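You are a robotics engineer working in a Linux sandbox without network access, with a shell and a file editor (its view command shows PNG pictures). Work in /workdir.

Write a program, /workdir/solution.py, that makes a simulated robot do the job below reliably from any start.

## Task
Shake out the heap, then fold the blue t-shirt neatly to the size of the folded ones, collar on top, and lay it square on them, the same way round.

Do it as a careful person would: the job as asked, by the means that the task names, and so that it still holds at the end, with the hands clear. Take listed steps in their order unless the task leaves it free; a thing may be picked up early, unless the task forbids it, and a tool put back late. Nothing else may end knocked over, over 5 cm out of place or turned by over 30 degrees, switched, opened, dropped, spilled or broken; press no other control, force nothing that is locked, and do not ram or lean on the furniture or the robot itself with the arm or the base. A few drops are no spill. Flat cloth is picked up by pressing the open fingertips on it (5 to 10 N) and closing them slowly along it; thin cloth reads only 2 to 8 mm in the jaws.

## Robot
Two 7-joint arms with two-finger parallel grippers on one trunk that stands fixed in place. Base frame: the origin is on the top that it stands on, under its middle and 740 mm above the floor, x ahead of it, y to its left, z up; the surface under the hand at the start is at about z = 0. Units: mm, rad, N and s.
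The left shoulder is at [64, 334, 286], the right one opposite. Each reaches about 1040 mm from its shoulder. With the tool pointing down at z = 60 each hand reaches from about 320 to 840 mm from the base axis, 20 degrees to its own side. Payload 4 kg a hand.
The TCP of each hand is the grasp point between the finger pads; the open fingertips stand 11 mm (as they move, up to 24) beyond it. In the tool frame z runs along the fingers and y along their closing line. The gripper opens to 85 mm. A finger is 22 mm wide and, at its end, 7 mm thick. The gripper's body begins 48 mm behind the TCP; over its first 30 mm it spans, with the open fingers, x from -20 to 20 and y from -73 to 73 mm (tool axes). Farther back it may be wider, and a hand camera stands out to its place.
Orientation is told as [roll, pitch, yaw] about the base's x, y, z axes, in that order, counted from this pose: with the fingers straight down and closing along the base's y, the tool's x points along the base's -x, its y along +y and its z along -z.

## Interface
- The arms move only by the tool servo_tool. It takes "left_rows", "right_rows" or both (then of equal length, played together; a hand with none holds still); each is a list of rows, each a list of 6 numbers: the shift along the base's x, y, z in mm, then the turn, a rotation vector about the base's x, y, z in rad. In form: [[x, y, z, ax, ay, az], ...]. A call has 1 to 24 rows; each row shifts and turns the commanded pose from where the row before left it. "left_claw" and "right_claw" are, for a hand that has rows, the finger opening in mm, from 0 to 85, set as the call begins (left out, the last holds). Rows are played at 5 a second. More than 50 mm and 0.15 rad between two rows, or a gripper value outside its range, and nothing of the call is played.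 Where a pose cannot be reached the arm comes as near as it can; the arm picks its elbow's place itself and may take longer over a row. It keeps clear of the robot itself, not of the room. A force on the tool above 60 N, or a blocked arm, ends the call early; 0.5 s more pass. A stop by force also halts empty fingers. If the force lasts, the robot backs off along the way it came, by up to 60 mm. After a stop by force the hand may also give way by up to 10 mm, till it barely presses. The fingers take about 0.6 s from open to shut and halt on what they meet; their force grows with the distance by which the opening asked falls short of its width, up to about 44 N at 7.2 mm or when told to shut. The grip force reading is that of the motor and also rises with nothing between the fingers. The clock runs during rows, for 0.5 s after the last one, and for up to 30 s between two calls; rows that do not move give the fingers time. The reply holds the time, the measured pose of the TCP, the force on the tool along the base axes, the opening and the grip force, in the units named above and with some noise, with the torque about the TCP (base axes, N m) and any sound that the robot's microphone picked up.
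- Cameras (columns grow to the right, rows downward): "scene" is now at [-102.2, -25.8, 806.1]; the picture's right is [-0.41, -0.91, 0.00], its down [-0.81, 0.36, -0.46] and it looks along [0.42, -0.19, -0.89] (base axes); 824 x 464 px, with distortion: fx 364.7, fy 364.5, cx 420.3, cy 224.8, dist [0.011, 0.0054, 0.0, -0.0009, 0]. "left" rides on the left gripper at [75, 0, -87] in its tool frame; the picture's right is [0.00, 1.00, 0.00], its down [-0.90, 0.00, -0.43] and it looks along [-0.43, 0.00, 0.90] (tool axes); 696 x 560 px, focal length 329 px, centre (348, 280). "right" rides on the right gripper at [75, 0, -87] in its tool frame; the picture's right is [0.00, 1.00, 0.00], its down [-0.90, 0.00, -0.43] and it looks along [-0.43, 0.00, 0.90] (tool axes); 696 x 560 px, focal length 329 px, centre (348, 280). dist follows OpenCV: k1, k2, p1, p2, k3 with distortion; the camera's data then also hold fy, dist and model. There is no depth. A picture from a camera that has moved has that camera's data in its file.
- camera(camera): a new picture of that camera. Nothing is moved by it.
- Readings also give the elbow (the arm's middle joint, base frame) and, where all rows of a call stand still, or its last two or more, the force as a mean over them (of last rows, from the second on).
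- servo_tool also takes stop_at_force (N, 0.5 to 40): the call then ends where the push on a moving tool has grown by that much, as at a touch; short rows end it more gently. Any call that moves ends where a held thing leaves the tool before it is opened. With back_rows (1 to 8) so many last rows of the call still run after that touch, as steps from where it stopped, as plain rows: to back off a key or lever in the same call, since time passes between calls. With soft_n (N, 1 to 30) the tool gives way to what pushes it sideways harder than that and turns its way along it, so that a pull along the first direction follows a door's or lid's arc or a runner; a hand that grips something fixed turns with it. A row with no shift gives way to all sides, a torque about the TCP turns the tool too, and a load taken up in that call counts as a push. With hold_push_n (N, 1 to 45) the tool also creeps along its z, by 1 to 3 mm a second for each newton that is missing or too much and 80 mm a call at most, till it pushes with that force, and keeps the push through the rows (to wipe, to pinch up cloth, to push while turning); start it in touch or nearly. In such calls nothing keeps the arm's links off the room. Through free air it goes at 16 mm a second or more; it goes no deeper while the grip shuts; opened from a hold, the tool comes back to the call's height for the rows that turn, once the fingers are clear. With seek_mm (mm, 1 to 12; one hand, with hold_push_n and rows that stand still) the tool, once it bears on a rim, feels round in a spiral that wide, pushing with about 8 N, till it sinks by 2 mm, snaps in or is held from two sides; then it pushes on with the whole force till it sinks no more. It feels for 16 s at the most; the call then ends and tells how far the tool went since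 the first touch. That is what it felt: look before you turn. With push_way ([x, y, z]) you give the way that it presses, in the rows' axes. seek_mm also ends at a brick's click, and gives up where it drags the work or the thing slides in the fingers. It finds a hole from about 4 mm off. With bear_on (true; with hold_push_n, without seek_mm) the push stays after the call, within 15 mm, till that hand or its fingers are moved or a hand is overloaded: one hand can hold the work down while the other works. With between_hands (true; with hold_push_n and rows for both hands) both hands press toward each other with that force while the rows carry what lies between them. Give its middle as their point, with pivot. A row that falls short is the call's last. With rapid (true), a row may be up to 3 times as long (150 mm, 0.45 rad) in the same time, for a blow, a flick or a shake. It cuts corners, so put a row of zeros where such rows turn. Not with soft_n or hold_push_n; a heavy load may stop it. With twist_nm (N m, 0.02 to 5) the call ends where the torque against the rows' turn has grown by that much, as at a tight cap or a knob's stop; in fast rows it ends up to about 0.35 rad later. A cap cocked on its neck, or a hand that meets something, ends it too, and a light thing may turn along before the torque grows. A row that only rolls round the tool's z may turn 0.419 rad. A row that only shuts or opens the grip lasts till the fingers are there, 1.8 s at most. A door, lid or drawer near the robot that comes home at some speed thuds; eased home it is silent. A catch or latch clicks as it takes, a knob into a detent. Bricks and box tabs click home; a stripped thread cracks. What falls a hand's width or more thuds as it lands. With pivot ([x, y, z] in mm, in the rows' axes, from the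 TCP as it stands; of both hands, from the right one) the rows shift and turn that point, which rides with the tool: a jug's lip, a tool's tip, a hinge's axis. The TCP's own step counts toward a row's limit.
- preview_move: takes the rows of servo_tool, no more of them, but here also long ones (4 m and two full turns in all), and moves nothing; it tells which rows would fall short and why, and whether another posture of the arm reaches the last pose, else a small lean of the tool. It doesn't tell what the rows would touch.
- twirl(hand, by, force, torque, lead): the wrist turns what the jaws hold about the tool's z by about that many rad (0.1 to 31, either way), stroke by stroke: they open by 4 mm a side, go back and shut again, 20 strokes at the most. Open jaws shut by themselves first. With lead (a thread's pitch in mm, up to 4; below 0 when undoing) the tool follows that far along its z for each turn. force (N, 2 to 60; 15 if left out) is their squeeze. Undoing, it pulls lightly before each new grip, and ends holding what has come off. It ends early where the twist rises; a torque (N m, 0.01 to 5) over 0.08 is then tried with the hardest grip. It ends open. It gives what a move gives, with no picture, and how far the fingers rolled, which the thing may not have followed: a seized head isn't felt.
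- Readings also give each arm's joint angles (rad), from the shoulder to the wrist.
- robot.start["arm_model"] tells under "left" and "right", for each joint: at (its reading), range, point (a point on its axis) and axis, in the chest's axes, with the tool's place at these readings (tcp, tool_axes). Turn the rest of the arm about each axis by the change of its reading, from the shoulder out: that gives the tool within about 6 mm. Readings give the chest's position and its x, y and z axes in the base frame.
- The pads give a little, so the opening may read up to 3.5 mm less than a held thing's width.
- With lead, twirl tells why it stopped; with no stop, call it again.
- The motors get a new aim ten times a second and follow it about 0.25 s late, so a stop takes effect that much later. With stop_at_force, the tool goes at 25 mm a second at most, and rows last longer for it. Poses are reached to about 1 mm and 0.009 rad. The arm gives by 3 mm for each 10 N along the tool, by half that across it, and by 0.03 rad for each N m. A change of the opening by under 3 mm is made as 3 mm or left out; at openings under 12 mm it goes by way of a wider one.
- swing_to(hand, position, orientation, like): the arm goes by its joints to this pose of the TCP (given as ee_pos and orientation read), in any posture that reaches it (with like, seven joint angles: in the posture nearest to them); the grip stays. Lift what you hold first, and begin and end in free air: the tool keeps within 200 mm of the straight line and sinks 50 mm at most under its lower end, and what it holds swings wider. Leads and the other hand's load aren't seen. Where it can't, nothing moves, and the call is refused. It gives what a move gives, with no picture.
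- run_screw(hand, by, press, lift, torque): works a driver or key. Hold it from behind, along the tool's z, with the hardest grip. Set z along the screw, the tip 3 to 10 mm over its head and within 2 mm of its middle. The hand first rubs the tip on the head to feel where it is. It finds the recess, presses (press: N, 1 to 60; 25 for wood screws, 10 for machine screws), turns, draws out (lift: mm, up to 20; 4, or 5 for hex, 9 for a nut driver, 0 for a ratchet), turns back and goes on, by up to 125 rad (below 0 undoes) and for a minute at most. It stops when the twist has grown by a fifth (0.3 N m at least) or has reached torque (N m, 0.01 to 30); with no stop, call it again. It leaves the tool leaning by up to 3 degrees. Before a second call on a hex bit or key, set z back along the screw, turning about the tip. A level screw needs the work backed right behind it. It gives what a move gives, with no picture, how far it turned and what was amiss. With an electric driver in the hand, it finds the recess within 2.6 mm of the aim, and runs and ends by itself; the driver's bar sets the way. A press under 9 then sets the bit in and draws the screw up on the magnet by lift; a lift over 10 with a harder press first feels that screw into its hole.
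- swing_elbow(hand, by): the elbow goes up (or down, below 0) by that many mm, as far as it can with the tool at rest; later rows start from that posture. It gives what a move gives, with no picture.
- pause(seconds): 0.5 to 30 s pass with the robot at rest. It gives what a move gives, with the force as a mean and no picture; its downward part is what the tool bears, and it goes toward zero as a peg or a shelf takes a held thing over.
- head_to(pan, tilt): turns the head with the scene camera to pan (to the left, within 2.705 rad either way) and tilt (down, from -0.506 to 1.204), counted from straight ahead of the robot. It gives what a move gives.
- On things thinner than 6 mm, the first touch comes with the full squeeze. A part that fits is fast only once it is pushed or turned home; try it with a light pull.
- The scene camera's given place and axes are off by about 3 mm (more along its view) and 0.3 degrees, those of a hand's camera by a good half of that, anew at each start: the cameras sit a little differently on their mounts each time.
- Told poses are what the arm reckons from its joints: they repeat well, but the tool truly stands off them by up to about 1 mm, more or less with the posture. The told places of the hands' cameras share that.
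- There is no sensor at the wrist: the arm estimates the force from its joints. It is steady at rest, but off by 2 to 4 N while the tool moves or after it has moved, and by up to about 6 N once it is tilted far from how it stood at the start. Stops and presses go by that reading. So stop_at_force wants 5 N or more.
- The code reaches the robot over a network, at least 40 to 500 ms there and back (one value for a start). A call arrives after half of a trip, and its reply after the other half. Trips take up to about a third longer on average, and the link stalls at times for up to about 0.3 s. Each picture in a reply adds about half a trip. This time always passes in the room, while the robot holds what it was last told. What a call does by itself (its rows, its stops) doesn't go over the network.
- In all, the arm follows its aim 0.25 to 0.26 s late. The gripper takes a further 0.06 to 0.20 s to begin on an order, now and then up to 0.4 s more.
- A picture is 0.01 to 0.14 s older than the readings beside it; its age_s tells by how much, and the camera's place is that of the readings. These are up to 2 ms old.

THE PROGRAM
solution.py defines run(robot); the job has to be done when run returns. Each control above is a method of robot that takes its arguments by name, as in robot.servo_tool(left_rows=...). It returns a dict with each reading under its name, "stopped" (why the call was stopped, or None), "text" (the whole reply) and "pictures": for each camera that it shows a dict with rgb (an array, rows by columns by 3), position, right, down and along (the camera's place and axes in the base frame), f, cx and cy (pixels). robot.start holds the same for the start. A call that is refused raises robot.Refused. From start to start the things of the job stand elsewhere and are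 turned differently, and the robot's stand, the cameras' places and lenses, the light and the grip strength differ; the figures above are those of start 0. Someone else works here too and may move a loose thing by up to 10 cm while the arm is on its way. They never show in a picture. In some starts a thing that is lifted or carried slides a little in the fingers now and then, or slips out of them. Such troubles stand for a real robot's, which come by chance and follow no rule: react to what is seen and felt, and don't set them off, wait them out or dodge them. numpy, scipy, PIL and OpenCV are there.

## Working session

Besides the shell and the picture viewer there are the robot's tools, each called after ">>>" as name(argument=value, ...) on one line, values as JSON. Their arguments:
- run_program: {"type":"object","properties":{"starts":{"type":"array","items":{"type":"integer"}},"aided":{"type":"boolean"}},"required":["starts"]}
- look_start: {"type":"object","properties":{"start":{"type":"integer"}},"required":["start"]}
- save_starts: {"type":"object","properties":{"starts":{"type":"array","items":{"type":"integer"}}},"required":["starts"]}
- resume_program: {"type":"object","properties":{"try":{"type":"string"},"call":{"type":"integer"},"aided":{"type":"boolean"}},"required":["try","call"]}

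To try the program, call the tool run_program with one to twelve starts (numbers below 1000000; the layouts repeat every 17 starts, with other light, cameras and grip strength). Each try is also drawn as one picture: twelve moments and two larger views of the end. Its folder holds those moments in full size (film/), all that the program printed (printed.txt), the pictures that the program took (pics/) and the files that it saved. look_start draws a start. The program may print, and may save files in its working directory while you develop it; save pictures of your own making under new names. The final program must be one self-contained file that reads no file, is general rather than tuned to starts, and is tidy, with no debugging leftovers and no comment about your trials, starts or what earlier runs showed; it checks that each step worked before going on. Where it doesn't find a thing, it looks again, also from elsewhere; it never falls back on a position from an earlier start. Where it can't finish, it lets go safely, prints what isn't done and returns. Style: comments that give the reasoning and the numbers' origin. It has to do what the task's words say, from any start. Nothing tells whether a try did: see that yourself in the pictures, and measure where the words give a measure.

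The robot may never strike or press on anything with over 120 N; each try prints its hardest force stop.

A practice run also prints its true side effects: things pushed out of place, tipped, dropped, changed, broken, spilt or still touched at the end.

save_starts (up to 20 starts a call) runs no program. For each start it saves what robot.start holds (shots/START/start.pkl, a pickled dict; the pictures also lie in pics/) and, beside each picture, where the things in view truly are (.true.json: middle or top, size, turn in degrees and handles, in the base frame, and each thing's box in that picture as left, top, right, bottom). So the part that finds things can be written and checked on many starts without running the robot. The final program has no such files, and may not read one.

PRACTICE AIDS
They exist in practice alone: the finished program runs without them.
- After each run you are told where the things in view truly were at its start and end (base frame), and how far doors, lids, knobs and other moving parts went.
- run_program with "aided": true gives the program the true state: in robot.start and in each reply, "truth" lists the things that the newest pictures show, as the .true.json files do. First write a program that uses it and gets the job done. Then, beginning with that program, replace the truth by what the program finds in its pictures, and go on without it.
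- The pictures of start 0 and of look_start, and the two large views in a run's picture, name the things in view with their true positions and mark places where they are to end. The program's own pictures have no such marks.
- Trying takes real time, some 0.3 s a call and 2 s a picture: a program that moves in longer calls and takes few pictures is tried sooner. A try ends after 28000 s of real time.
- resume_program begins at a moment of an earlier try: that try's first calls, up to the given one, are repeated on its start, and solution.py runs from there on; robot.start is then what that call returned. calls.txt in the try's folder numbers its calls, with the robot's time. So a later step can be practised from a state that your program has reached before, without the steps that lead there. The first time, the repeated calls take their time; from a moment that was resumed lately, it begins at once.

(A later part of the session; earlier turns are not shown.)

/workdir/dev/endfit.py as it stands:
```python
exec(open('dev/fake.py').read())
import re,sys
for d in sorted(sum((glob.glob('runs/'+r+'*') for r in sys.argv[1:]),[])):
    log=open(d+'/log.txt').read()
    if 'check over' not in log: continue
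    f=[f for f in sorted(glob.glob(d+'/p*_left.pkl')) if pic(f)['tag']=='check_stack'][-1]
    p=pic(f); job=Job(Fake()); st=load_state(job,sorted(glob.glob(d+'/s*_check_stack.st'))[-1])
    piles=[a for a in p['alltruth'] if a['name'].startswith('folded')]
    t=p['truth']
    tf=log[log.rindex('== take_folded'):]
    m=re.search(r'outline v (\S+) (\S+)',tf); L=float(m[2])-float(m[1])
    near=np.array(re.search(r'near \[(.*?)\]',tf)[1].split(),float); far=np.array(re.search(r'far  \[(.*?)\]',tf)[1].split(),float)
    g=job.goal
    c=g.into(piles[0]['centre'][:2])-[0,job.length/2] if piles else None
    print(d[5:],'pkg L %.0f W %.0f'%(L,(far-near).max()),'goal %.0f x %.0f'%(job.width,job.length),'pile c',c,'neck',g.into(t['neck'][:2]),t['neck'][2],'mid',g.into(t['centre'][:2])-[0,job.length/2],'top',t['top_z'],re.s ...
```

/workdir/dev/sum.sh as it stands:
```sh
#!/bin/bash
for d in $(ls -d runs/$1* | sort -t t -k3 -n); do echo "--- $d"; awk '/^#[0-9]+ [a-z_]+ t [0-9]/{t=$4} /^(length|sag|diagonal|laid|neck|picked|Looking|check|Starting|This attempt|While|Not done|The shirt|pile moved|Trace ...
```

>>> run_program(starts=[121,122,123,124,125,126,127,128,129,130,131,132], aided=true)

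```text
start 121: the program ran to its end; ended at 627 s after 307 calls; force stops 0; side effects: none; picture: runs/040_start121/film.png
truly, at the start (base frame, mm): blue t-shirt middle [231.0, -206.0, 36.0], its own corners (two of the hem, then the upper outer ends) [[226.0, -132.0, 1.0], [256.0, -178.0, 2.0], [241.0, -306.0, 1.0], [162.0, -161.0, 5.0]], the middle of its top edge [223.0, -239.0, 52.0], 17% lying open; red bead middle [245.0, -600.0, 23.0], turned 90.0 degrees; white bead middle [245.0, -540.0, 23.0], turned 90.0 degrees; lure parts board middle [150.0, -570.0, 14.0], turned 90.0 degrees; striped lure body middle [57.0, -540.0, 36.0], turned 90.0 degrees; wire stop middle [57.0, -600.0, 23.0], turned 90.0 degrees
truly, at the end (base frame, mm): blue t-shirt middle [393.0, 297.0, 56.0], its own corners (two of the hem, then the upper outer ends) [[281.0, 269.0, 43.0], [313.0, 364.0, 52.0], [344.0, 271.0, 53.0], [340.0, 313.0, 63.0]], the middle of its top edge [276.0, 327.0, 41.0], 28% lying open; folded blue t-shirt middle [393.0, 297.0, 31.0], turned 85.0 degrees; folded blue t-shirt middle [384.0, 299.0, 10.0], turned 82.0 degrees; white bead middle [245.0, -540.0, 23.0], turned 90.0 degrees; red bead middle [245.0, -600.0, 23.0], turned 90.0 degrees; lure propeller middle [183.0, -570.0, 26.0], turned 90.0 degrees
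calls 307 t 627.0 real 4117

start 122: the program ran to its end; ended at 1025 s after 484 calls; force stops 0; side effects: none; picture: runs/040_start122/film.png
truly, at the start (base frame, mm): blue t-shirt middle [184.0, -169.0, 36.0], its own corners (two of the hem, then the upper outer ends) [[262.0, -172.0, 2.0], [182.0, -194.0, 5.0], [182.0, -70.0, 1.0], [245.0, -240.0, 2.0]], the middle of its top edge [98.0, -115.0, 5.0], 17% lying open; white bead middle [195.0, -490.0, 23.0], turned 90.0 degrees; red bead middle [195.0, -550.0, 23.0], turned 90.0 degrees; lure parts board middle [100.0, -520.0, 14.0], turned 90.0 degrees; lure propeller middle [70.0, -520.0, 26.0], turned 90.0 degrees
truly, at the end (base frame, mm): blue t-shirt middle [302.0, -137.0, 25.0], its own corners (two of the hem, then the upper outer ends) [[284.0, -269.0, 9.0], [384.0, -256.0, 2.0], [277.0, -56.0, 1.0], [244.0, -22.0, 26.0]], the middle of its top edge [363.0, 11.0, 34.0], 26% lying open; folded blue t-shirt middle [276.0, 384.0, 31.0], turned 89.0 degrees; folded blue t-shirt middle [267.0, 382.0, 10.0], turned 86.0 degrees; white bead middle [195.0, -490.0, 23.0], turned 90.0 degrees; red bead middle [195.0, -550.0, 23.0], turned 90.0 degrees
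calls 484 t 1024.3 real 5618

start 123: the program ran to its end; ended at 269 s after 125 calls; force stops 0; side effects: none; picture: runs/040_start123/film.png
truly, at the start (base frame, mm): blue t-shirt middle [231.0, -206.0, 36.0], its own corners (two of the hem, then the upper outer ends) [[226.0, -132.0, 1.0], [256.0, -178.0, 2.0], [241.0, -306.0, 1.0], [162.0, -161.0, 5.0]], the middle of its top edge [223.0, -239.0, 52.0], 17% lying open; white bead middle [245.0, -540.0, 23.0], turned 90.0 degrees; red bead middle [245.0, -600.0, 23.0], turned 90.0 degrees; lure parts board middle [150.0, -570.0, 14.0], turned 90.0 degrees
truly, at the end (base frame, mm): blue t-shirt middle [335.0, 252.0, 57.0], its own corners (two of the hem, then the upper outer ends) [[237.0, 204.0, 43.0], [266.0, 327.0, 48.0], [303.0, 224.0, 57.0], [280.0, 247.0, 77.0]], the middle of its top edge [209.0, 296.0, 39.0], 28% lying open; folded blue t-shirt middle [333.0, 254.0, 31.0], turned 85.0 degrees; folded blue t-shirt middle [323.0, 256.0, 10.0], turned 82.0 degrees; white bead middle [245.0, -540.0, 23.0], turned 90.0 degrees; red bead middle [245.0, -600.0, 23.0], turned 90.0 degrees; lure propeller middle [183.0, -570.0, 26.0], turned 90.0 degrees
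calls 125 t 269.2 real 2178

start 124: the program ran to its end; ended at 260 s after 124 calls; force stops 0; side effects: none; picture: runs/040_start124/film.png
truly, at the start (base frame, mm): blue t-shirt middle [254.0, -202.0, 36.0], its own corners (two of the hem, then the upper outer ends) [[176.0, -198.0, 2.0], [256.0, -176.0, 5.0], [256.0, -300.0, 1.0], [193.0, -130.0, 2.0]], the middle of its top edge [340.0, -255.0, 5.0], 17% lying open; white bead middle [245.0, -540.0, 23.0], turned 90.0 degrees; red bead middle [245.0, -600.0, 23.0], turned 90.0 degrees; lure parts board middle [150.0, -570.0, 14.0], turned 90.0 degrees; folded blue t-shirt middle [376.0, 249.0, 31.0], turned 101.0 degrees
truly, at the end (base frame, mm): blue t-shirt middle [389.0, 251.0, 56.0], its own corners (two of the hem, then the upper outer ends) [[303.0, 213.0, 43.0], [293.0, 283.0, 46.0], [357.0, 220.0, 52.0], [341.0, 266.0, 78.0]], the middle of its top edge [263.0, 225.0, 41.0], 27% lying open; folded blue t-shirt middle [383.0, 250.0, 31.0], turned 103.0 degrees; folded blue t-shirt middle [372.0, 237.0, 10.0], turned 100.0 degrees; white bead middle [245.0, -540.0, 23.0], turned 90.0 degrees; red bead middle [245.0, -600.0, 23.0], turned 90.0 degrees; lure propeller middle [183.0, -570.0, 26.0], turned 90.0 degrees
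calls 124 t 259.4 real 1781

start 125: the program ran to its end; ended at 1064 s after 541 calls; force stops 0; side effects: none; picture: runs/040_start125/film.png
truly, at the start (base frame, mm): blue t-shirt middle [234.0, -219.0, 36.0], its own corners (two of the hem, then the upper outer ends) [[312.0, -222.0, 2.0], [232.0, -244.0, 5.0], [232.0, -120.0, 1.0], [295.0, -290.0, 2.0]], the middle of its top edge [148.0, -165.0, 5.0], 17% lying open; white bead middle [245.0, -540.0, 23.0], turned 90.0 degrees; red bead middle [245.0, -600.0, 23.0], turned 90.0 degrees; lure parts board middle [150.0, -570.0, 14.0], turned 90.0 degrees
truly, at the end (base frame, mm): blue t-shirt middle [318.0, 193.0, 56.0], its own corners (two of the hem, then the upper outer ends) [[201.0, 179.0, 43.0], [269.0, 301.0, 45.0], [283.0, 246.0, 63.0], [265.0, 226.0, 66.0]], the middle of its top edge [200.0, 223.0, 37.0], 29% lying open; white bead middle [245.0, -540.0, 23.0], turned 90.0 degrees; folded blue t-shirt middle [311.0, 193.0, 10.0], turned 72.0 degrees; red bead middle [245.0, -600.0, 23.0], turned 90.0 degrees; lure propeller middle [183.0, -570.0, 26.0], turned 90.0 degrees
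calls 541 t 1064.0 real 5766

start 126: the program ran to its end; ended at 333 s after 149 calls; force stops 0; side effects: none; picture: runs/040_start126/film.png
truly, at the start (base frame, mm): blue t-shirt middle [234.0, -218.0, 36.0], its own corners (two of the hem, then the upper outer ends) [[312.0, -222.0, 2.0], [232.0, -244.0, 5.0], [232.0, -120.0, 1.0], [295.0, -290.0, 2.0]], the middle of its top edge [148.0, -165.0, 5.0], 17% lying open; white bead middle [245.0, -540.0, 23.0], turned 90.0 degrees; lure parts board middle [150.0, -570.0, 14.0], turned 90.0 degrees
truly, at the end (base frame, mm): blue t-shirt middle [337.0, 305.0, 56.0], its own corners (two of the hem, then the upper outer ends) [[222.0, 283.0, 44.0], [270.0, 381.0, 51.0], [285.0, 292.0, 50.0], [303.0, 334.0, 72.0]], the middle of its top edge [220.0, 325.0, 42.0], 28% lying open; folded blue t-shirt middle [335.0, 308.0, 31.0], turned 79.0 degrees; folded blue t-shirt middle [325.0, 311.0, 10.0], turned 77.0 degrees; white bead middle [245.0, -540.0, 23.0], turned 90.0 degrees; red bead middle [245.0, -600.0, 23.0], turned 90.0 degrees; lure propeller middle [183.0, -570.0, 26.0], turned 90.0 degrees
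calls 149 t 333.0 real 2316

start 127: the program ran to its end; ended at 302 s after 147 calls; force stops 0; side effects: none; picture: runs/040_start127/film.png
truly, at the start (base frame, mm): blue t-shirt middle [234.0, -218.0, 36.0], its own corners (two of the hem, then the upper outer ends) [[312.0, -222.0, 2.0], [232.0, -244.0, 5.0], [232.0, -120.0, 1.0], [295.0, -290.0, 2.0]], the middle of its top edge [148.0, -165.0, 5.0], 17% lying open; white bead middle [245.0, -540.0, 23.0], turned 90.0 degrees
truly, at the end (base frame, mm): blue t-shirt middle [326.0, 317.0, 58.0], its own corners (two of the hem, then the upper outer ends) [[232.0, 250.0, 43.0], [217.0, 351.0, 47.0], [308.0, 288.0, 63.0], [293.0, 327.0, 77.0]], the middle of its top edge [210.0, 306.0, 38.0], 26% lying open; folded blue t-shirt middle [330.0, 322.0, 31.0], turned 102.0 degrees; folded blue t-shirt middle [317.0, 308.0, 10.0], turned 100.0 degrees; white bead middle [245.0, -540.0, 23.0], turned 90.0 degrees; red bead middle [245.0, -600.0, 23.0], turned 90.0 degrees; lure propeller middle [183.0, -570.0, 26.0], turned 90.0 degrees
calls 147 t 301.8 real 2171

start 128: the program ran to its end; ended at 394 s after 164 calls; force stops 0; side effects: none; picture: runs/040_start128/film.png
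truly, at the start (base frame, mm): blue t-shirt middle [254.0, -202.0, 36.0], its own corners (two of the hem, then the upper outer ends) [[176.0, -198.0, 2.0], [256.0, -176.0, 5.0], [256.0, -300.0, 1.0], [193.0, -130.0, 2.0]], the middle of its top edge [340.0, -256.0, 5.0], 17% lying open; red bead middle [245.0, -600.0, 23.0], turned 90.0 degrees; white bead middle [245.0, -540.0, 23.0], turned 90.0 degrees; lure parts board middle [150.0, -570.0, 14.0], turned 90.0 degrees; folded blue t-shirt middle [332.0, 232.0, 31.0], turned 83.0 degrees; folded blue t-shirt middle [322.0, 235.0, 10.0], turned 80.0 degrees
truly, at the end (base frame, mm): blue t-shirt middle [339.0, 231.0, 56.0], its own corners (two of the hem, then the upper outer ends) [[262.0, 197.0, 43.0], [261.0, 332.0, 50.0], [304.0, 231.0, 49.0], [274.0, 259.0, 51.0]], the middle of its top edge [212.0, 267.0, 39.0], 30% lying open; folded blue t-shirt middle [333.0, 232.0, 31.0], turned 83.0 degrees; folded blue t-shirt middle [324.0, 236.0, 10.0], turned 80.0 degrees; white bead middle [245.0, -540.0, 23.0], turned 90.0 degrees; red bead middle [245.0, -600.0, 23.0], turned 90.0 degrees; lure propeller middle [183.0, -570.0, 26.0], turned 90.0 degrees
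calls 164 t 393.4 real 2740

start 129: the program ran to its end; ended at 247 s after 126 calls; force stops 0; side effects: none; picture: runs/040_start129/film.png
truly, at the start (base frame, mm): blue t-shirt middle [181.0, -156.0, 36.0], its own corners (two of the hem, then the upper outer ends) [[176.0, -82.0, 1.0], [206.0, -128.0, 2.0], [191.0, -256.0, 1.0], [112.0, -111.0, 5.0]], the middle of its top edge [173.0, -189.0, 52.0], 17% lying open
truly, at the end (base frame, mm): blue t-shirt middle [341.0, 237.0, 56.0], its own corners (two of the hem, then the upper outer ends) [[247.0, 192.0, 43.0], [248.0, 315.0, 48.0], [313.0, 193.0, 53.0], [290.0, 252.0, 65.0]], the middle of its top edge [223.0, 233.0, 43.0], 27% lying open; folded blue t-shirt middle [338.0, 238.0, 31.0], turned 94.0 degrees; folded blue t-shirt middle [326.0, 231.0, 10.0], turned 91.0 degrees; white bead middle [195.0, -490.0, 23.0], turned 90.0 degrees; red bead middle [195.0, -550.0, 23.0], turned 90.0 degrees
calls 126 t 246.8 real 1965

start 130: the program ran to its end; ended at 1006 s after 532 calls; force stops 0; side effects: none; picture: runs/040_start130/film.png
truly, at the start (base frame, mm): blue t-shirt middle [254.0, -202.0, 36.0], its own corners (two of the hem, then the upper outer ends) [[176.0, -198.0, 2.0], [256.0, -176.0, 5.0], [256.0, -300.0, 1.0], [193.0, -130.0, 2.0]], the middle of its top edge [340.0, -255.0, 5.0], 17% lying open; red bead middle [245.0, -600.0, 23.0], turned 90.0 degrees; white bead middle [245.0, -540.0, 23.0], turned 90.0 degrees; lure parts board middle [150.0, -570.0, 14.0], turned 90.0 degrees
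truly, at the end (base frame, mm): blue t-shirt middle [366.0, 308.0, 55.0], its own corners (two of the hem, then the upper outer ends) [[256.0, 201.0, 38.0], [284.0, 393.0, 49.0], [336.0, 297.0, 50.0], [293.0, 308.0, 61.0]], the middle of its top edge [242.0, 327.0, 43.0], 30% lying open; folded blue t-shirt middle [359.0, 307.0, 31.0], turned 86.0 degrees; folded blue t-shirt middle [350.0, 308.0, 10.0], turned 83.0 degrees; white bead middle [245.0, -540.0, 23.0], turned 90.0 degrees; red bead middle [245.0, -600.0, 23.0], turned 90.0 degrees; lure propeller middle [183.0, -570.0, 26.0], turned 90.0 degrees
calls 532 t 1006.4 real 5610

start 131: the program ran to its end; ended at 866 s after 398 calls; force stops 0; side effects: none; picture: runs/040_start131/film.png
truly, at the start (base frame, mm): blue t-shirt middle [257.0, -215.0, 36.0], its own corners (two of the hem, then the upper outer ends) [[262.0, -288.0, 1.0], [232.0, -242.0, 2.0], [247.0, -114.0, 1.0], [326.0, -259.0, 5.0]], the middle of its top edge [265.0, -181.0, 52.0], 17% lying open; white bead middle [245.0, -540.0, 23.0], turned 90.0 degrees; red bead middle [245.0, -600.0, 23.0], turned 90.0 degrees; lure parts board middle [150.0, -570.0, 14.0], turned 90.0 degrees; lure propeller middle [120.0, -570.0, 26.0], turned 90.0 degrees; striped lure body middle [57.0, -540.0, 36.0], turned 90.0 degrees; folded blue t-shirt middle [348.0, 243.0, 31.0], turned 93.0 degrees
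truly, at the end (base frame, mm): blue t-shirt middle [352.0, 239.0, 57.0], its own corners (two of the hem, then the upper outer ends) [[251.0, 197.0, 43.0], [269.0, 314.0, 52.0], [342.0, 229.0, 55.0], [299.0, 231.0, 68.0]], the middle of its top edge [228.0, 245.0, 34.0], 26% lying open; folded blue t-shirt middle [354.0, 242.0, 31.0], turned 94.0 degrees; folded blue t-shirt middle [342.0, 235.0, 10.0], turned 91.0 degrees; white bead middle [245.0, -540.0, 23.0], turned 90.0 degrees; red bead middle [245.0, -600.0, 23.0], turned 90.0 degrees; lure propeller middle [183.0, -570.0, 26.0], turned 90.0 degrees
calls 398 t 865.7 real 5081

start 132: the program ran to its end; ended at 763 s after 385 calls; force stops 0; side effects: none; picture: runs/040_start132/film.png
truly, at the start (base frame, mm): blue t-shirt middle [234.0, -219.0, 36.0], its own corners (two of the hem, then the upper outer ends) [[312.0, -222.0, 2.0], [232.0, -244.0, 5.0], [232.0, -120.0, 1.0], [295.0, -290.0, 2.0]], the middle of its top edge [148.0, -165.0, 5.0], 17% lying open; white bead middle [245.0, -540.0, 23.0], turned 90.0 degrees; red bead middle [245.0, -600.0, 23.0], turned 90.0 degrees; lure parts board middle [150.0, -570.0, 14.0], turned 90.0 degrees; striped lure body middle [57.0, -540.0, 36.0], turned 90.0 degrees
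truly, at the end (base frame, mm): blue t-shirt middle [379.0, 291.0, 56.0], its own corners (two of the hem, then the upper outer ends) [[283.0, 241.0, 43.0], [275.0, 369.0, 50.0], [355.0, 276.0, 46.0], [333.0, 322.0, 68.0]], the middle of its top edge [262.0, 301.0, 42.0], 27% lying open; folded blue t-shirt middle [385.0, 290.0, 31.0], turned 94.0 degrees; folded blue t-shirt middle [373.0, 283.0, 10.0], turned 91.0 degrees; white bead middle [245.0, -540.0, 23.0], turned 90.0 degrees; red bead middle [245.0, -600.0, 23.0], turned 90.0 degrees; lure propeller middle [183.0, -570.0, 26.0], turned 90.0 degrees
calls 385 t 763.2 real 4805
```

```bash
cd /workdir && dev/sum.sh 040 | grep -v "^\[[0-9.]*\] neck"
```

```text
--- runs/040_start121
L267 L483 [98.8] diagonal 0 [275.8 -29. ] 47 103912.0
L501 L480 [196.8] diagonal 3 [377.8 96. ] 38 98540.0
L525 [248.8] diagonal 4 [250.5 -38.8] 70 86524.0
L498 [299.8] diagonal 1 [312.9 -50.4] 47 84012.0
L516 L474 [408.1] diagonal 1 [320.6 10.1] 42 79104.0
s0@350 s0@350 [446.9] laid [386.3 107.5] 14.1 print False [ 4. 41. 10.] grips [([191.6, 162.6]), ([ 56.5, 490.2])]
s20@367 s16@373 s17@373 [491.5] laid [377. 71.1] 3.7 print True [ 2. 9. 29.] grips [([228.3, 88.6]), ([155.9, 457.6])]
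s27@368 s14@374 s14@374 [521.5] laid [422.9 90. ] -1.5 print False [1. 9. 0.] grips [([189.9, 88. ]), ([151.4, 462.6])]
[522.8] laid [443. 96.4] 0.8 print False [1. 9. 0.] grips [([189.2, 89.4]), ([148.1, 463.5])]
[627.0] check over [ 0.4 3. -6.4 7.3] print off [ 5.2 -22.4] 8292.0
[627.0] The shirt lies folded on the pile.
--- runs/040_start122
L291 L489 [105.0] diagonal 1 [331.6 46.7] 35 76504.0
s11@350 s12@350 [134.8] laid [349.6 130. ] 12.0 print False [ 4. 26. 6.] grips [([215. , 137.2]), ([ 93.9, 468.4])]
s17@368 s16@368 [171.3] laid [373.3 117.8] 2.0 print True [ 3. 5. 21.] grips [([211.5, 85.4]), ([149.8, 450.4])]
s42@361 s21@374 s13@379 s13@379 [211.6] laid [395.2 132.9] -2.1 print False [ 3. 23. 2.] grips [([197.1, 84.8]), ([161.2, 465. ])]
s9@379 s9@379 [233.3] laid [392.8 133.1] -1.6 print False [ 2. 15. 0.] grips [([198.6, 87.5]), ([159.7, 466.3])]
[235.1] laid [394.8 134. ] 0.9 print False [ 2. 16. 0.] grips [([198. , 88.5]), ([160.7, 465.9])]
s19@368 s20@368 [267.7] laid [385.3 126.4] 0.2 print True [ 8. 10. 0.] grips [([202.8, 86.2]), ([151.9, 453. ])]
s56@346 s23@367 s17@373 s17@373 [308.5] laid [389.8 136.9] 0.8 print False [13. 9. 2.] grips [([197.7, 99.5]), ([141.7, 470.5])]
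[310.4] laid [478.5 118.7] -12.5 print False [12. 17. 0.] grips [([144.9, 59.1]), ([157.2, 431.8])]
s22@373 s19@379 s19@379 L507 [366.9] diagonal 1 [288.3 35.5] 43 98668.0
s12@350 s12@350 [400.6] laid [379.4 119.2] 7.0 print True [ 9. 10. 0.] grips [([197.9, 103.7]), ([106.3, 443.3])]
s24@368 s18@374 s18@374 [439.5] laid [402.1 131.4] -3.3 print False [3. 8. 0.] grips [([191.4, 79.5]), ([163.8, 455.3])]
[441.3] laid [399.4 136.2] -1.5 print False [4. 7. 0.] grips [([194.1, 85.2]), ([163.6, 460.6])]
[558.4] check over [24. -4. 12. 4.] print off [-23.9 -22.7] 8092.0
[558.4] This attempt is given up: the shirt overhangs the pile.
[584.7] This attempt is given up: the cloth left the left hand.
[614.7] This attempt is given up: the cloth left the left hand.
L363 L432 L444 [751.6] diagonal 6 [414. 21.2] 41 55436.0
L510 [814.6] diagonal 2 [256.2 18.2] 59 91004.0
[828.4] This attempt is given up: a move was stopped: stopped in row 8 (left hand): the held thing left the tool; the commanded pose is now the measured one.
L438 L498 [929.9] diagonal 1 [300.2 35.7] 47 89716.0
s0@350 s0@350 [960.2] laid [395.5 92.8] 4.3 print True [97. 6. 0.] grips [([187.8, 66.9]), ([112.8, 411.3])]
s8@315 s8@315 [994.0] laid [290.7 175.8] 16.6 print False [ 8. 73. 54.] grips [([246.7, 214.3]), ([108.9, 503.3])]
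s11@315 s9@315 [1004.5] This attempt is given up: the shirt would not lie flat.
[1024.3] Not done: the shirt does not lie neatly folded on the pile.
--- runs/040_start123
L270 L480 [92.4] diagonal 1 [310.1 -15.9] 38 104896.0
s0@350 s0@350 [123.8] laid [440.8 73.8] 2.0 print True [6. 3. 0.] grips [([173. , 86.8]), ([112.8, 435.2])]
s16@362 s17@362 [153.3] laid [426.9 86.6] -0.7 print False [2. 4. 0.] grips [([191.8, 91.6]), ([146.5, 455.5])]
[155.1] laid [428.4 86.7] 0.1 print False [2. 4. 0.] grips [([191.6, 92.1]), ([147.2, 455.2])]
[269.2] check over [ 1.3 3.5 14.9 5.4] print off [ 2.6 -33.4] 8184.0
[269.2] The shirt lies folded on the pile.
--- runs/040_start124
L237 L477 [93.5] diagonal 0 [312.4 -11.4] 41 99884.0
s3@350 s5@350 [120.2] laid [441.6 66.4] 5.1 print True [70. 9. 0.] grips [([166.6, 87.1]), ([ 85.8, 430.7])]
s15@368 s14@368 [153.9] laid [418.4 99. ] -1.8 print False [2. 3. 0.] grips [([199.8, 97.5]), ([161.9, 467.4])]
[155.1] laid [422.9 100.8] -0.1 print False [2. 3. 0.] grips [([197.3, 96.5]), ([164.2, 467. ])]
[259.4] check over [ 7.5 -7.4 9.1 12.2] print off [ -2.3 -18.2] 7952.0
[259.4] The shirt lies folded on the pile.
--- runs/040_start125
L276 L465 [96.5] diagonal 1 [305.9 -32.4] 44 92140.0
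s0@350 s0@350 [124.8] laid [429.6 35.2] -0.5 print False [103. 4. 0.] grips [([182.3, 65.6]), ([136.4, 417. ])]
s14@300 s14@300 [153.7] laid [448.7 76.5] -4.4 print True [19. 71. 4.] grips [([169.8, 95.4]), ([143.4, 399.3])]
[157.7] This attempt is given up: a move was stopped: stopped in row 15 (left hand): the held thing left the tool; the commanded pose is now the measured one.
L303 L486 [248.2] diagonal 0 [299.6 -46.9] 40 98184.0
s17@350 s17@350 [275.4] laid [407.3 66.7] 2.1 print True [ 9. 17. 0.] grips [([199.9, 105.8]), ([137.9, 454.6])]
s27@368 s22@374 s19@380 s19@380 [308.5] laid [398.4 48.9] 0.3 print False [ 2. 5. 21.] grips [([212.5, 81.7]), ([161.4, 462.4])]
[310.7] laid [422.2 50. ] -0.5 print False [2. 5. 9.] grips [([211.5, 81.3]), ([164., 462.])]
[418.8] check over [36.5 6.7 14.7 3.6] print off [ -8.3 -17.1] 7768.0
[418.8] This attempt is given up: the shirt overhangs the pile.
L414 L396 L468 [527.3] diagonal 2 [458.9 -41.4] 19 72400.0
L513 [586.0] diagonal 6 [290.5 -69.7] 62 76052.0
L546 [642.4] diagonal 1 [253.9 -72.9] 50 100904.0
[647.9] This attempt is given up: the left hand fell short of [ 199. -296. 9.].
L417 L492 [745.4] diagonal 3 [224. -5.2] 55 111508.0
L546 [803.9] diagonal 3 [234.1 56.6] 58 119468.0
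L519 [858.7] diagonal 1 [292.7 -24.5] 44 105984.0
s32@350 s14@358 s14@358 [887.6] laid [389.5 64.5] 5.6 print False [ 4. 28. 4.] grips [([211.5, 117. ]), ([126.2, 470.2])]
s15@368 s15@368 [928.0] laid [410.6 53. ] -2.3 print True [4. 6. 0.] grips [([204.9, 76.4]), ([169. , 446.7])]
s38@359 s26@370 s23@376 s21@382 [965.2] laid [419. 53.9] -3.6 print False [3. 9. 2.] grips [([198.7, 73.2]), ([171.7, 459. ])]
[967.3] laid [446.1 56. ] -2.9 print False [3. 9. 2.] grips [([195.1, 72.7]), ([169.1, 459.6])]
[1064.0] check over [ 6.4 10.5 10.4 -1.6] print off [-11.8 -22.5] 8404.0
[1064.0] The shirt lies folded on the pile.
--- runs/040_start126
L276 L489 [103.5] diagonal 0 [268.3 -6.5] 41 109080.0
s30@350 s15@358 s16@358 [136.7] laid [407.2 84. ] 6.3 print False [ 4. 15. 0.] grips [([195.6, 115.4]), ([108.5, 465.8])]
s24@368 s16@374 s16@374 [174.8] laid [430.1 70.4] -0.4 print True [4. 6. 0.] grips [([185.7, 78.2]), ([139. , 452.6])]
s50@353 s28@371 s19@378 s21@378 [212.6] laid [414.4 97.6] -2.0 print False [4. 6. 0.] grips [([204. , 100.1]), ([168.3, 479.7])]
[214.3] laid [412.7 99.2] 1.0 print False [5. 7. 0.] grips [([205.7, 102.8]), ([171.3, 481.7])]
[333.0] check over [ 9. -2.6 -0.1 5.5] print off [ -6.8 -25.4] 7960.0
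[333.0] The shirt lies folded on the pile.
--- runs/040_start127
L300 L501 [91.3] diagonal 0 [303.9 -9.2] 51 86976.0
s0@350 s0@350 [122.1] laid [440.5 65.2] -0.2 print False [96. 4. 0.] grips [([177.4, 70.9]), ([129.1, 419.6])]
s35@347 s20@357 s14@362 s14@362 [159.3] laid [409.7 84.8] 1.6 print True [ 2. 7. 14.] grips [([204.5, 97.7]), ([144.8, 456.6])]
s23@355 s12@361 s12@361 [192.2] laid [421.6 92.9] 1.1 print False [2. 8. 0.] grips [([193.7, 102.2]), ([137.8, 461.9])]
[193.4] laid [423. 92.8] 0.9 print False [2. 9. 0.] grips [([193.4, 102.6]), ([139.3, 461.4])]
[301.8] check over [ 1.9 -5.9 2.3 -1.6] print off [ -6. -27.1] 8308.0
[301.8] The shirt lies folded on the pile.
--- runs/040_start128
L234 L498 [109.6] diagonal 0 [296.9 -29.4] 48 102060.0
s2@350 s0@350 [146.3] laid [438.7 52.8] 6.9 print True [81. 11. 0.] grips [([168.2, 78.5]), ([ 76.7, 419.6])]
s48@316 s38@333 s19@345 s18@345 [188.5] laid [406.1 107.4] 3.8 print False [ 2. 14. 0.] grips [([200.8, 126.3]), ([129. , 467.4])]
[191.3] laid [421.5 106.3] 2.8 print False [ 2. 13. 0.] grips [([200.1, 129.2]), ([130.2, 468.1])]
s7@358 s6@358 [230.6] laid [419.7 92.3] 0.3 print True [2. 8. 6.] grips [([195.2, 98.5]), ([142.3, 457. ])]
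s13@355 s13@355 [270.4] laid [410.5 92.6] 0.7 print False [2. 6. 2.] grips [([202.7, 99.7]), ([147.7, 455.8])]
[272.4] laid [413.9 92.9] 1.1 print False [2. 7. 1.] grips [([203.6, 99.7]), ([147.9, 455.9])]
[393.4] check over [ 8.6 14.4 8.8 6.6] print off [ -7.9 -29.6] 7744.0
[393.4] The shirt lies folded on the pile.
--- runs/040_start129
L276 L483 [88.2] diagonal 1 [236.5 -8.1] 52 97120.0
s5@350 s5@350 [114.2] laid [369.8 93.7] 7.1 print True [ 3. 13. 5.] grips [([206.7, 107.4]), ([113.8, 449.6])]
s23@349 s19@355 s18@355 [144.3] laid [401.9 102.9] -4.0 print False [4. 7. 0.] grips [([192.6, 76.9]), ([168. , 435.8])]
[145.5] laid [404.4 105.8] -2.7 print False [4. 7. 0.] grips [([190.5, 76.8]), ([169.8, 437.2])]
[246.8] check over [ 7.6 -3.1 1.8 4.7] print off [-12.7 -10.4] 8088.0
[246.8] The shirt lies folded on the pile.
--- runs/040_start130
L237 L492 [91.0] diagonal 0 [314.7 -21.5] 45 96056.0
s0@350 s0@350 [120.8] laid [454.2 47.8] 1.6 print True [101. 16. 0.] grips [([161.3, 58.5]), ([102.3, 406.1])]
s85@300 s73@325 s54@350 s26@369 [156.2] laid [400.7 79.7] 3.8 print False [4. 3. 0.] grips [([211., 99.]), ([136.9, 464.9])]
[157.2] laid [427.2 78.8] 1.2 print False [4. 3. 0.] grips [([211.8, 101.2]), ([132.9, 465.6])]
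[265.3] check over [26.7 8.3 4.2 6.5] print off [ -2.5 -19.8] 8236.0
[265.3] This attempt is given up: the shirt overhangs the pile.
L327 L0 L468 [360.1] diagonal 2 [262.5 -27.8] 55 97280.0
s0@350 s0@350 [385.3] laid [438.6 55.6] 7.5 print True [105. 8. 0.] grips [([169.5, 83.5]), ([ 75.4, 423.3])]
s39@349 s24@361 s18@367 s17@367 [415.2] laid [408. 87.5] 2.1 print False [4. 8. 1.] grips [([206. , 99.9]), ([142. , 465.4])]
[417.0] laid [416. 86.9] 1.3 print False [6. 5. 0.] grips [([203.8, 97.3]), ([141.3, 464.1])]
[522.9] check over [14.5 12.1 10.8 9.4] print off [ 3. -19.8] 8100.0
[522.9] This attempt is given up: the shirt overhangs the pile.
L420 L429 L417 [626.1] diagonal 1 [552.1 72.6] -7 69512.0
L492 [675.6] diagonal 4 [581.6 83.3] 7 61032.0
L480 [733.9] diagonal 1 [499.9 -46. ] 17 60100.0
L528 [788.8] diagonal 3 [200.6 -4.8] 69 112696.0
L522 [837.9] diagonal 0 [271.9 -9.7] 39 126084.0
s19@350 s19@350 [867.1] laid [429. 55.4] 3.5 print True [49. 2. 0.] grips [([183.4, 71.7]), ([113.4, 418.2])]
s30@368 s24@375 s22@381 s21@387 [901.8] laid [373.2 67.1] 9.2 print False [12. 16. 10.] grips [([229.5, 109.7]), ([119.4, 484.4])]
[903.1] laid [432. 60.] 4.0 print False [13. 9. 0.] grips [([217.4, 100.5]), ([122.9, 475.7])]
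[1006.4] check over [14. 9.9 2.3 11. ] print off [ 7.8 -21.6] 8144.0
[1006.4] The shirt lies folded on the pile.
--- runs/040_start131
L351 L450 [101.2] diagonal 4 [201.6 32.8] 71 92476.0
L498 [160.1] diagonal 3 [372.5 -92.6] 42 88904.0
L495 [221.4] diagonal 3 [198. 82.5] 68 115096.0
L477 [286.9] diagonal 1 [356.2 -36.6] 38 93380.0
[313.8] This attempt is given up: a move was stopped: stopped in row 15 (left hand): the held thing left the tool; the commanded pose is now the measured one.
L345 L480 [413.4] diagonal 1 [468.2 43.6] 5 84156.0
L543 [473.5] diagonal 3 [188.4 47.9] 66 122052.0
L522 [535.7] diagonal 4 [486.1 -27. ] 18 60704.0
L522 [599.1] diagonal 3 [207.5 28.8] 66 107528.0
L534 [656.0] diagonal 1 [261.4 -9.8] 43 123472.0
s10@350 s10@350 [697.8] laid [457.2 70. ] -4.9 print True [16. 8. 0.] grips [([162.3, 62.5]), ([144.6, 415.5])]
s31@353 s21@361 s15@367 s15@367 [735.1] laid [426.8 87.8] -1.7 print False [ 2. 27. 0.] grips [([189.2, 89.2]), ([151. , 456.5])]
s19@367 s19@367 [756.9] laid [420.3 89.8] -0.9 print False [2. 2. 0.] grips [([194.8, 92.8]), ([151.3, 460.4])]
[758.4] laid [423.6 91.3] -0.1 print False [2. 3. 0.] grips [([194.9, 93.6]), ([151. , 460.2])]
[865.7] check over [ 2.1 -6.7 9.6 4.4] print off [-14.1 -26.5] 8300.0
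[865.7] The shirt lies folded on the pile.
--- runs/040_start132
L288 L504 [88.5] diagonal 1 [289.3 -28. ] 43 106920.0
s10@350 s10@350 [118.8] laid [391.4 86.5] 12.2 print False [23. 27. 2.] grips [([199.7, 138.1]), ([ 76.4, 468.4])]
s34@360 s25@370 s21@376 s16@381 [154.1] laid [411.8 67.7] 0.3 print True [3. 9. 0.] grips [([202.6, 73.6]), ([152.7, 455.3])]
s22@356 s17@362 s18@362 [187.1] laid [402.7 87.9] 3.2 print False [ 2. 22. 18.] grips [([207.3, 105. ]), ([137.4, 463.5])]
s16@362 s17@362 [207.2] laid [395.5 84.3] 4.4 print False [ 1. 30. 0.] grips [([213.6, 106.4]), ([135.3, 463. ])]
s15@361 s15@361 [239.3] laid [400.5 69.1] 3.7 print True [ 3. 9. 13.] grips [([209.3, 88.4]), ([137.2, 444.8])]
s15@352 s15@352 [271.6] laid [419.5 98.9] 3.3 print False [ 3. 20. 0.] grips [([188.6, 115.3]), ([121.1, 463.5])]
s10@352 s11@352 [293.2] laid [417.5 98. ] 3.4 print False [ 2. 18. 0.] grips [([191.1, 115.9]), ([121.9, 464.2])]
[295.2] laid [436.8 94.5] 2.9 print False [ 2. 17. 0.] grips [([190.9, 118.9]), ([123.4, 465.4])]
s26@352 s14@359 s13@359 L501 [347.1] diagonal 0 [278.1 -3.4] 47 110460.0
s10@350 s9@350 [374.9] laid [422.7 80.4] 3.3 print True [6. 7. 0.] grips [([185.7, 96.7]), ([119.4, 442.9])]
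s17@368 s17@368 [408.9] laid [410.3 79.8] 1.3 print False [2. 4. 0.] grips [([203.6, 89.6]), ([145.2, 456.3])]
[410.9] laid [420.7 79.4] 0.6 print False [1. 3. 0.] grips [([203.7, 89.1]), ([144.4, 456.5])]
[518.0] check over [18. 16. 16. -2.] print off [ 10.5 -31.1] 8196.0
[518.0] This attempt is given up: the shirt overhangs the pile.
L327 L471 [602.0] diagonal 0 [335.9 46.7] 35 105768.0
s32@350 s15@358 s15@358 [630.5] laid [410.9 58.1] 10.7 print True [9. 5. 0.] grips [([188.3, 99.7]), ([ 73.5, 443.1])]
s19@358 s18@358 [661.6] laid [402. 80.] 1.0 print False [3. 4. 2.] grips [([211.6, 88.8]), ([154.6, 446.1])]
[662.9] laid [412.9 80.9] 1.2 print False [3. 5. 0.] grips [([214.8, 90. ]), ([155.7, 447.6])]
[763.2] check over [-0. 0. 8. -2.] print off [ -5.5 -24.8] 8004.0
[763.2] The shirt lies folded on the pile.
```

```bash
cd /workdir && python3 dev/endfit.py 040
```

```text
040_start121 pkg L 236 W 200 goal 214 x 242 pile c [0.5 9.2] neck [18.7 10.7] 41.0 mid [0.5 9.2] top 79.0 over [ 0.4  3.  -6.4  7.3] print off [  5.2 -22.4] 829
040_start122 pkg L 238 W 206 goal 210 x 244 pile c [3. 4.] neck [-16.  -1.] 32.0 mid [-11.  13.] top 81.0 over [24. -4. 12.  4.] print off [-23.9 -22.7] 8092.0
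040_start123 pkg L 244 W 193 goal 213 x 240 pile c [1.3 6.1] neck [30.  -1.7] 39.0 mid [-0.5  8.3] top 84.0 over [ 1.3  3.5 14.9  5.4] print off [  2.6 -33.4] 818
040_start124 pkg L 247 W 198 goal 214 x 241 pile c [-2.6  6.2] neck [-6.8  4.2] 41.0 mid [-2.7 12.2] top 83.0 over [ 7.5 -7.4  9.1 12.2] print off [ -2.3 -18.2] 795
040_start125 pkg L 233 W 207 goal 215 x 242 pile c [2.  0.2] neck [-4.  -3.6] 37.0 mid [ 2.1 -2.9] top 79.0 over [ 6.4 10.5 10.4 -1.6] print off [-11.8 -22.5] 840
040_start126 pkg L 244 W 206 goal 214 x 240 pile c [1.7 4.9] neck [-7.   8.9] 42.0 mid [-0.8  7.5] top 79.0 over [ 9.  -2.6 -0.1  5.5] print off [ -6.8 -25.4] 796
040_start127 pkg L 234 W 190 goal 215 x 242 pile c [3.7 9.8] neck [11.6  9.9] 38.0 mid [-0.4  4.9] top 82.0 over [ 1.9 -5.9  2.3 -1.6] print off [ -6.  -27.1] 830
040_start128 pkg L 248 W 202 goal 214 x 242 pile c [1.8 1.6] neck [20.5 -2.2] 39.0 mid [1.6 7.7] top 80.0 over [ 8.6 14.4  8.8  6.6] print off [ -7.9 -29.6] 774
040_start129 pkg L 236 W 196 goal 215 x 240 pile c [1.4 1.4] neck [-1.4  6.2] 43.0 mid [0.3 4.3] top 79.0 over [ 7.6 -3.1  1.8  4.7] print off [-12.7 -10.4] 808
040_start130 pkg L 248 W 220 goal 214 x 245 pile c [0.6 2.1] neck [13.7  6.4] 43.0 mid [2.1 9. ] top 77.0 over [14.   9.9  2.3 11. ] print off [  7.8 -21.6] 814
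040_start131 pkg L 238 W 201 goal 214 x 240 pile c [-1.9  7.3] neck [3.4 1.3] 34.0 mid [-4.9  5.2] top 79.0 over [ 2.1 -6.7  9.6  4.4] print off [-14.1 -26.5] 830
040_start132 pkg L 229 W 198 goal 214 x 238 pile c [1. 6.] neck [12.  2.] 42.0 mid [2. 0.] top 81.0 over [-0.  0.  8. -2.] print off [ -5.5 -24.8] 8004.0
```

```bash
cd /workdir && cat dev/res2.py && python3 dev/res2.py 040_start122:0 040_start125:0 040_start130:0 040_start130:1 040_start132:0 040_start123:0
```

```text
import sys,glob,pickle,os,subprocess,cv2,numpy as np
# res2.py run_startN[:k] ... strip (scene), package and result of attempt k
rows=[]
for a in sys.argv[1:]:
    r,_,k=a.partition(':'); d=glob.glob('runs/'+r+'*')[0]; fs=sorted(glob.glob(d+'/p*.pkl')); P=[pickle.load(open(f,'rb')) for f in fs]
    i=[i for i,p in enumerate(P) if p['tag']=='check_stack'][int(k or -1)]
    last=lambda tag,cam:[j for j in range(i) if P[j]['tag']==tag and cam in fs[j]][-1]
    ims=[]
    def top(f,box,z):
        subprocess.run(['python3','dev/top.py','/tmp/t.png','1','1.1',f],env=dict(os.environ,BOX=box,Z=str(z),GAIN='1.5')); ims.append(cv2.imread('/tmp/t.png'))
    top(fs[last('pull_straight','scene')],'200,560,-440,120',3); top(fs[last('fold_half','scene')],'220,580,-440,120',10); top(fs[last('take_folded','left')],'220,580,-200,140',14)
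    c=[a for a in P[i]['alltruth'] or [] if a['name'].startswith('folded')]; c=c[0]['centre'] if c else P[i]['position']
    top(fs[i],'%d,%d,%d,%d'%(c[0]-180,c[0]+180,c[1]-180,c[1]+180),52)
    h=min(m.shape[0] for m in ims); rows.append(np.hstack([m[:h] for m in ims]))
w=max(i.shape[1] for i in rows); cv2.imwrite('/tmp/a.png',np.vstack([np.pad(i,((0,0),(0,w-i.shape[1]),(0,0))) for i in rows]))
```

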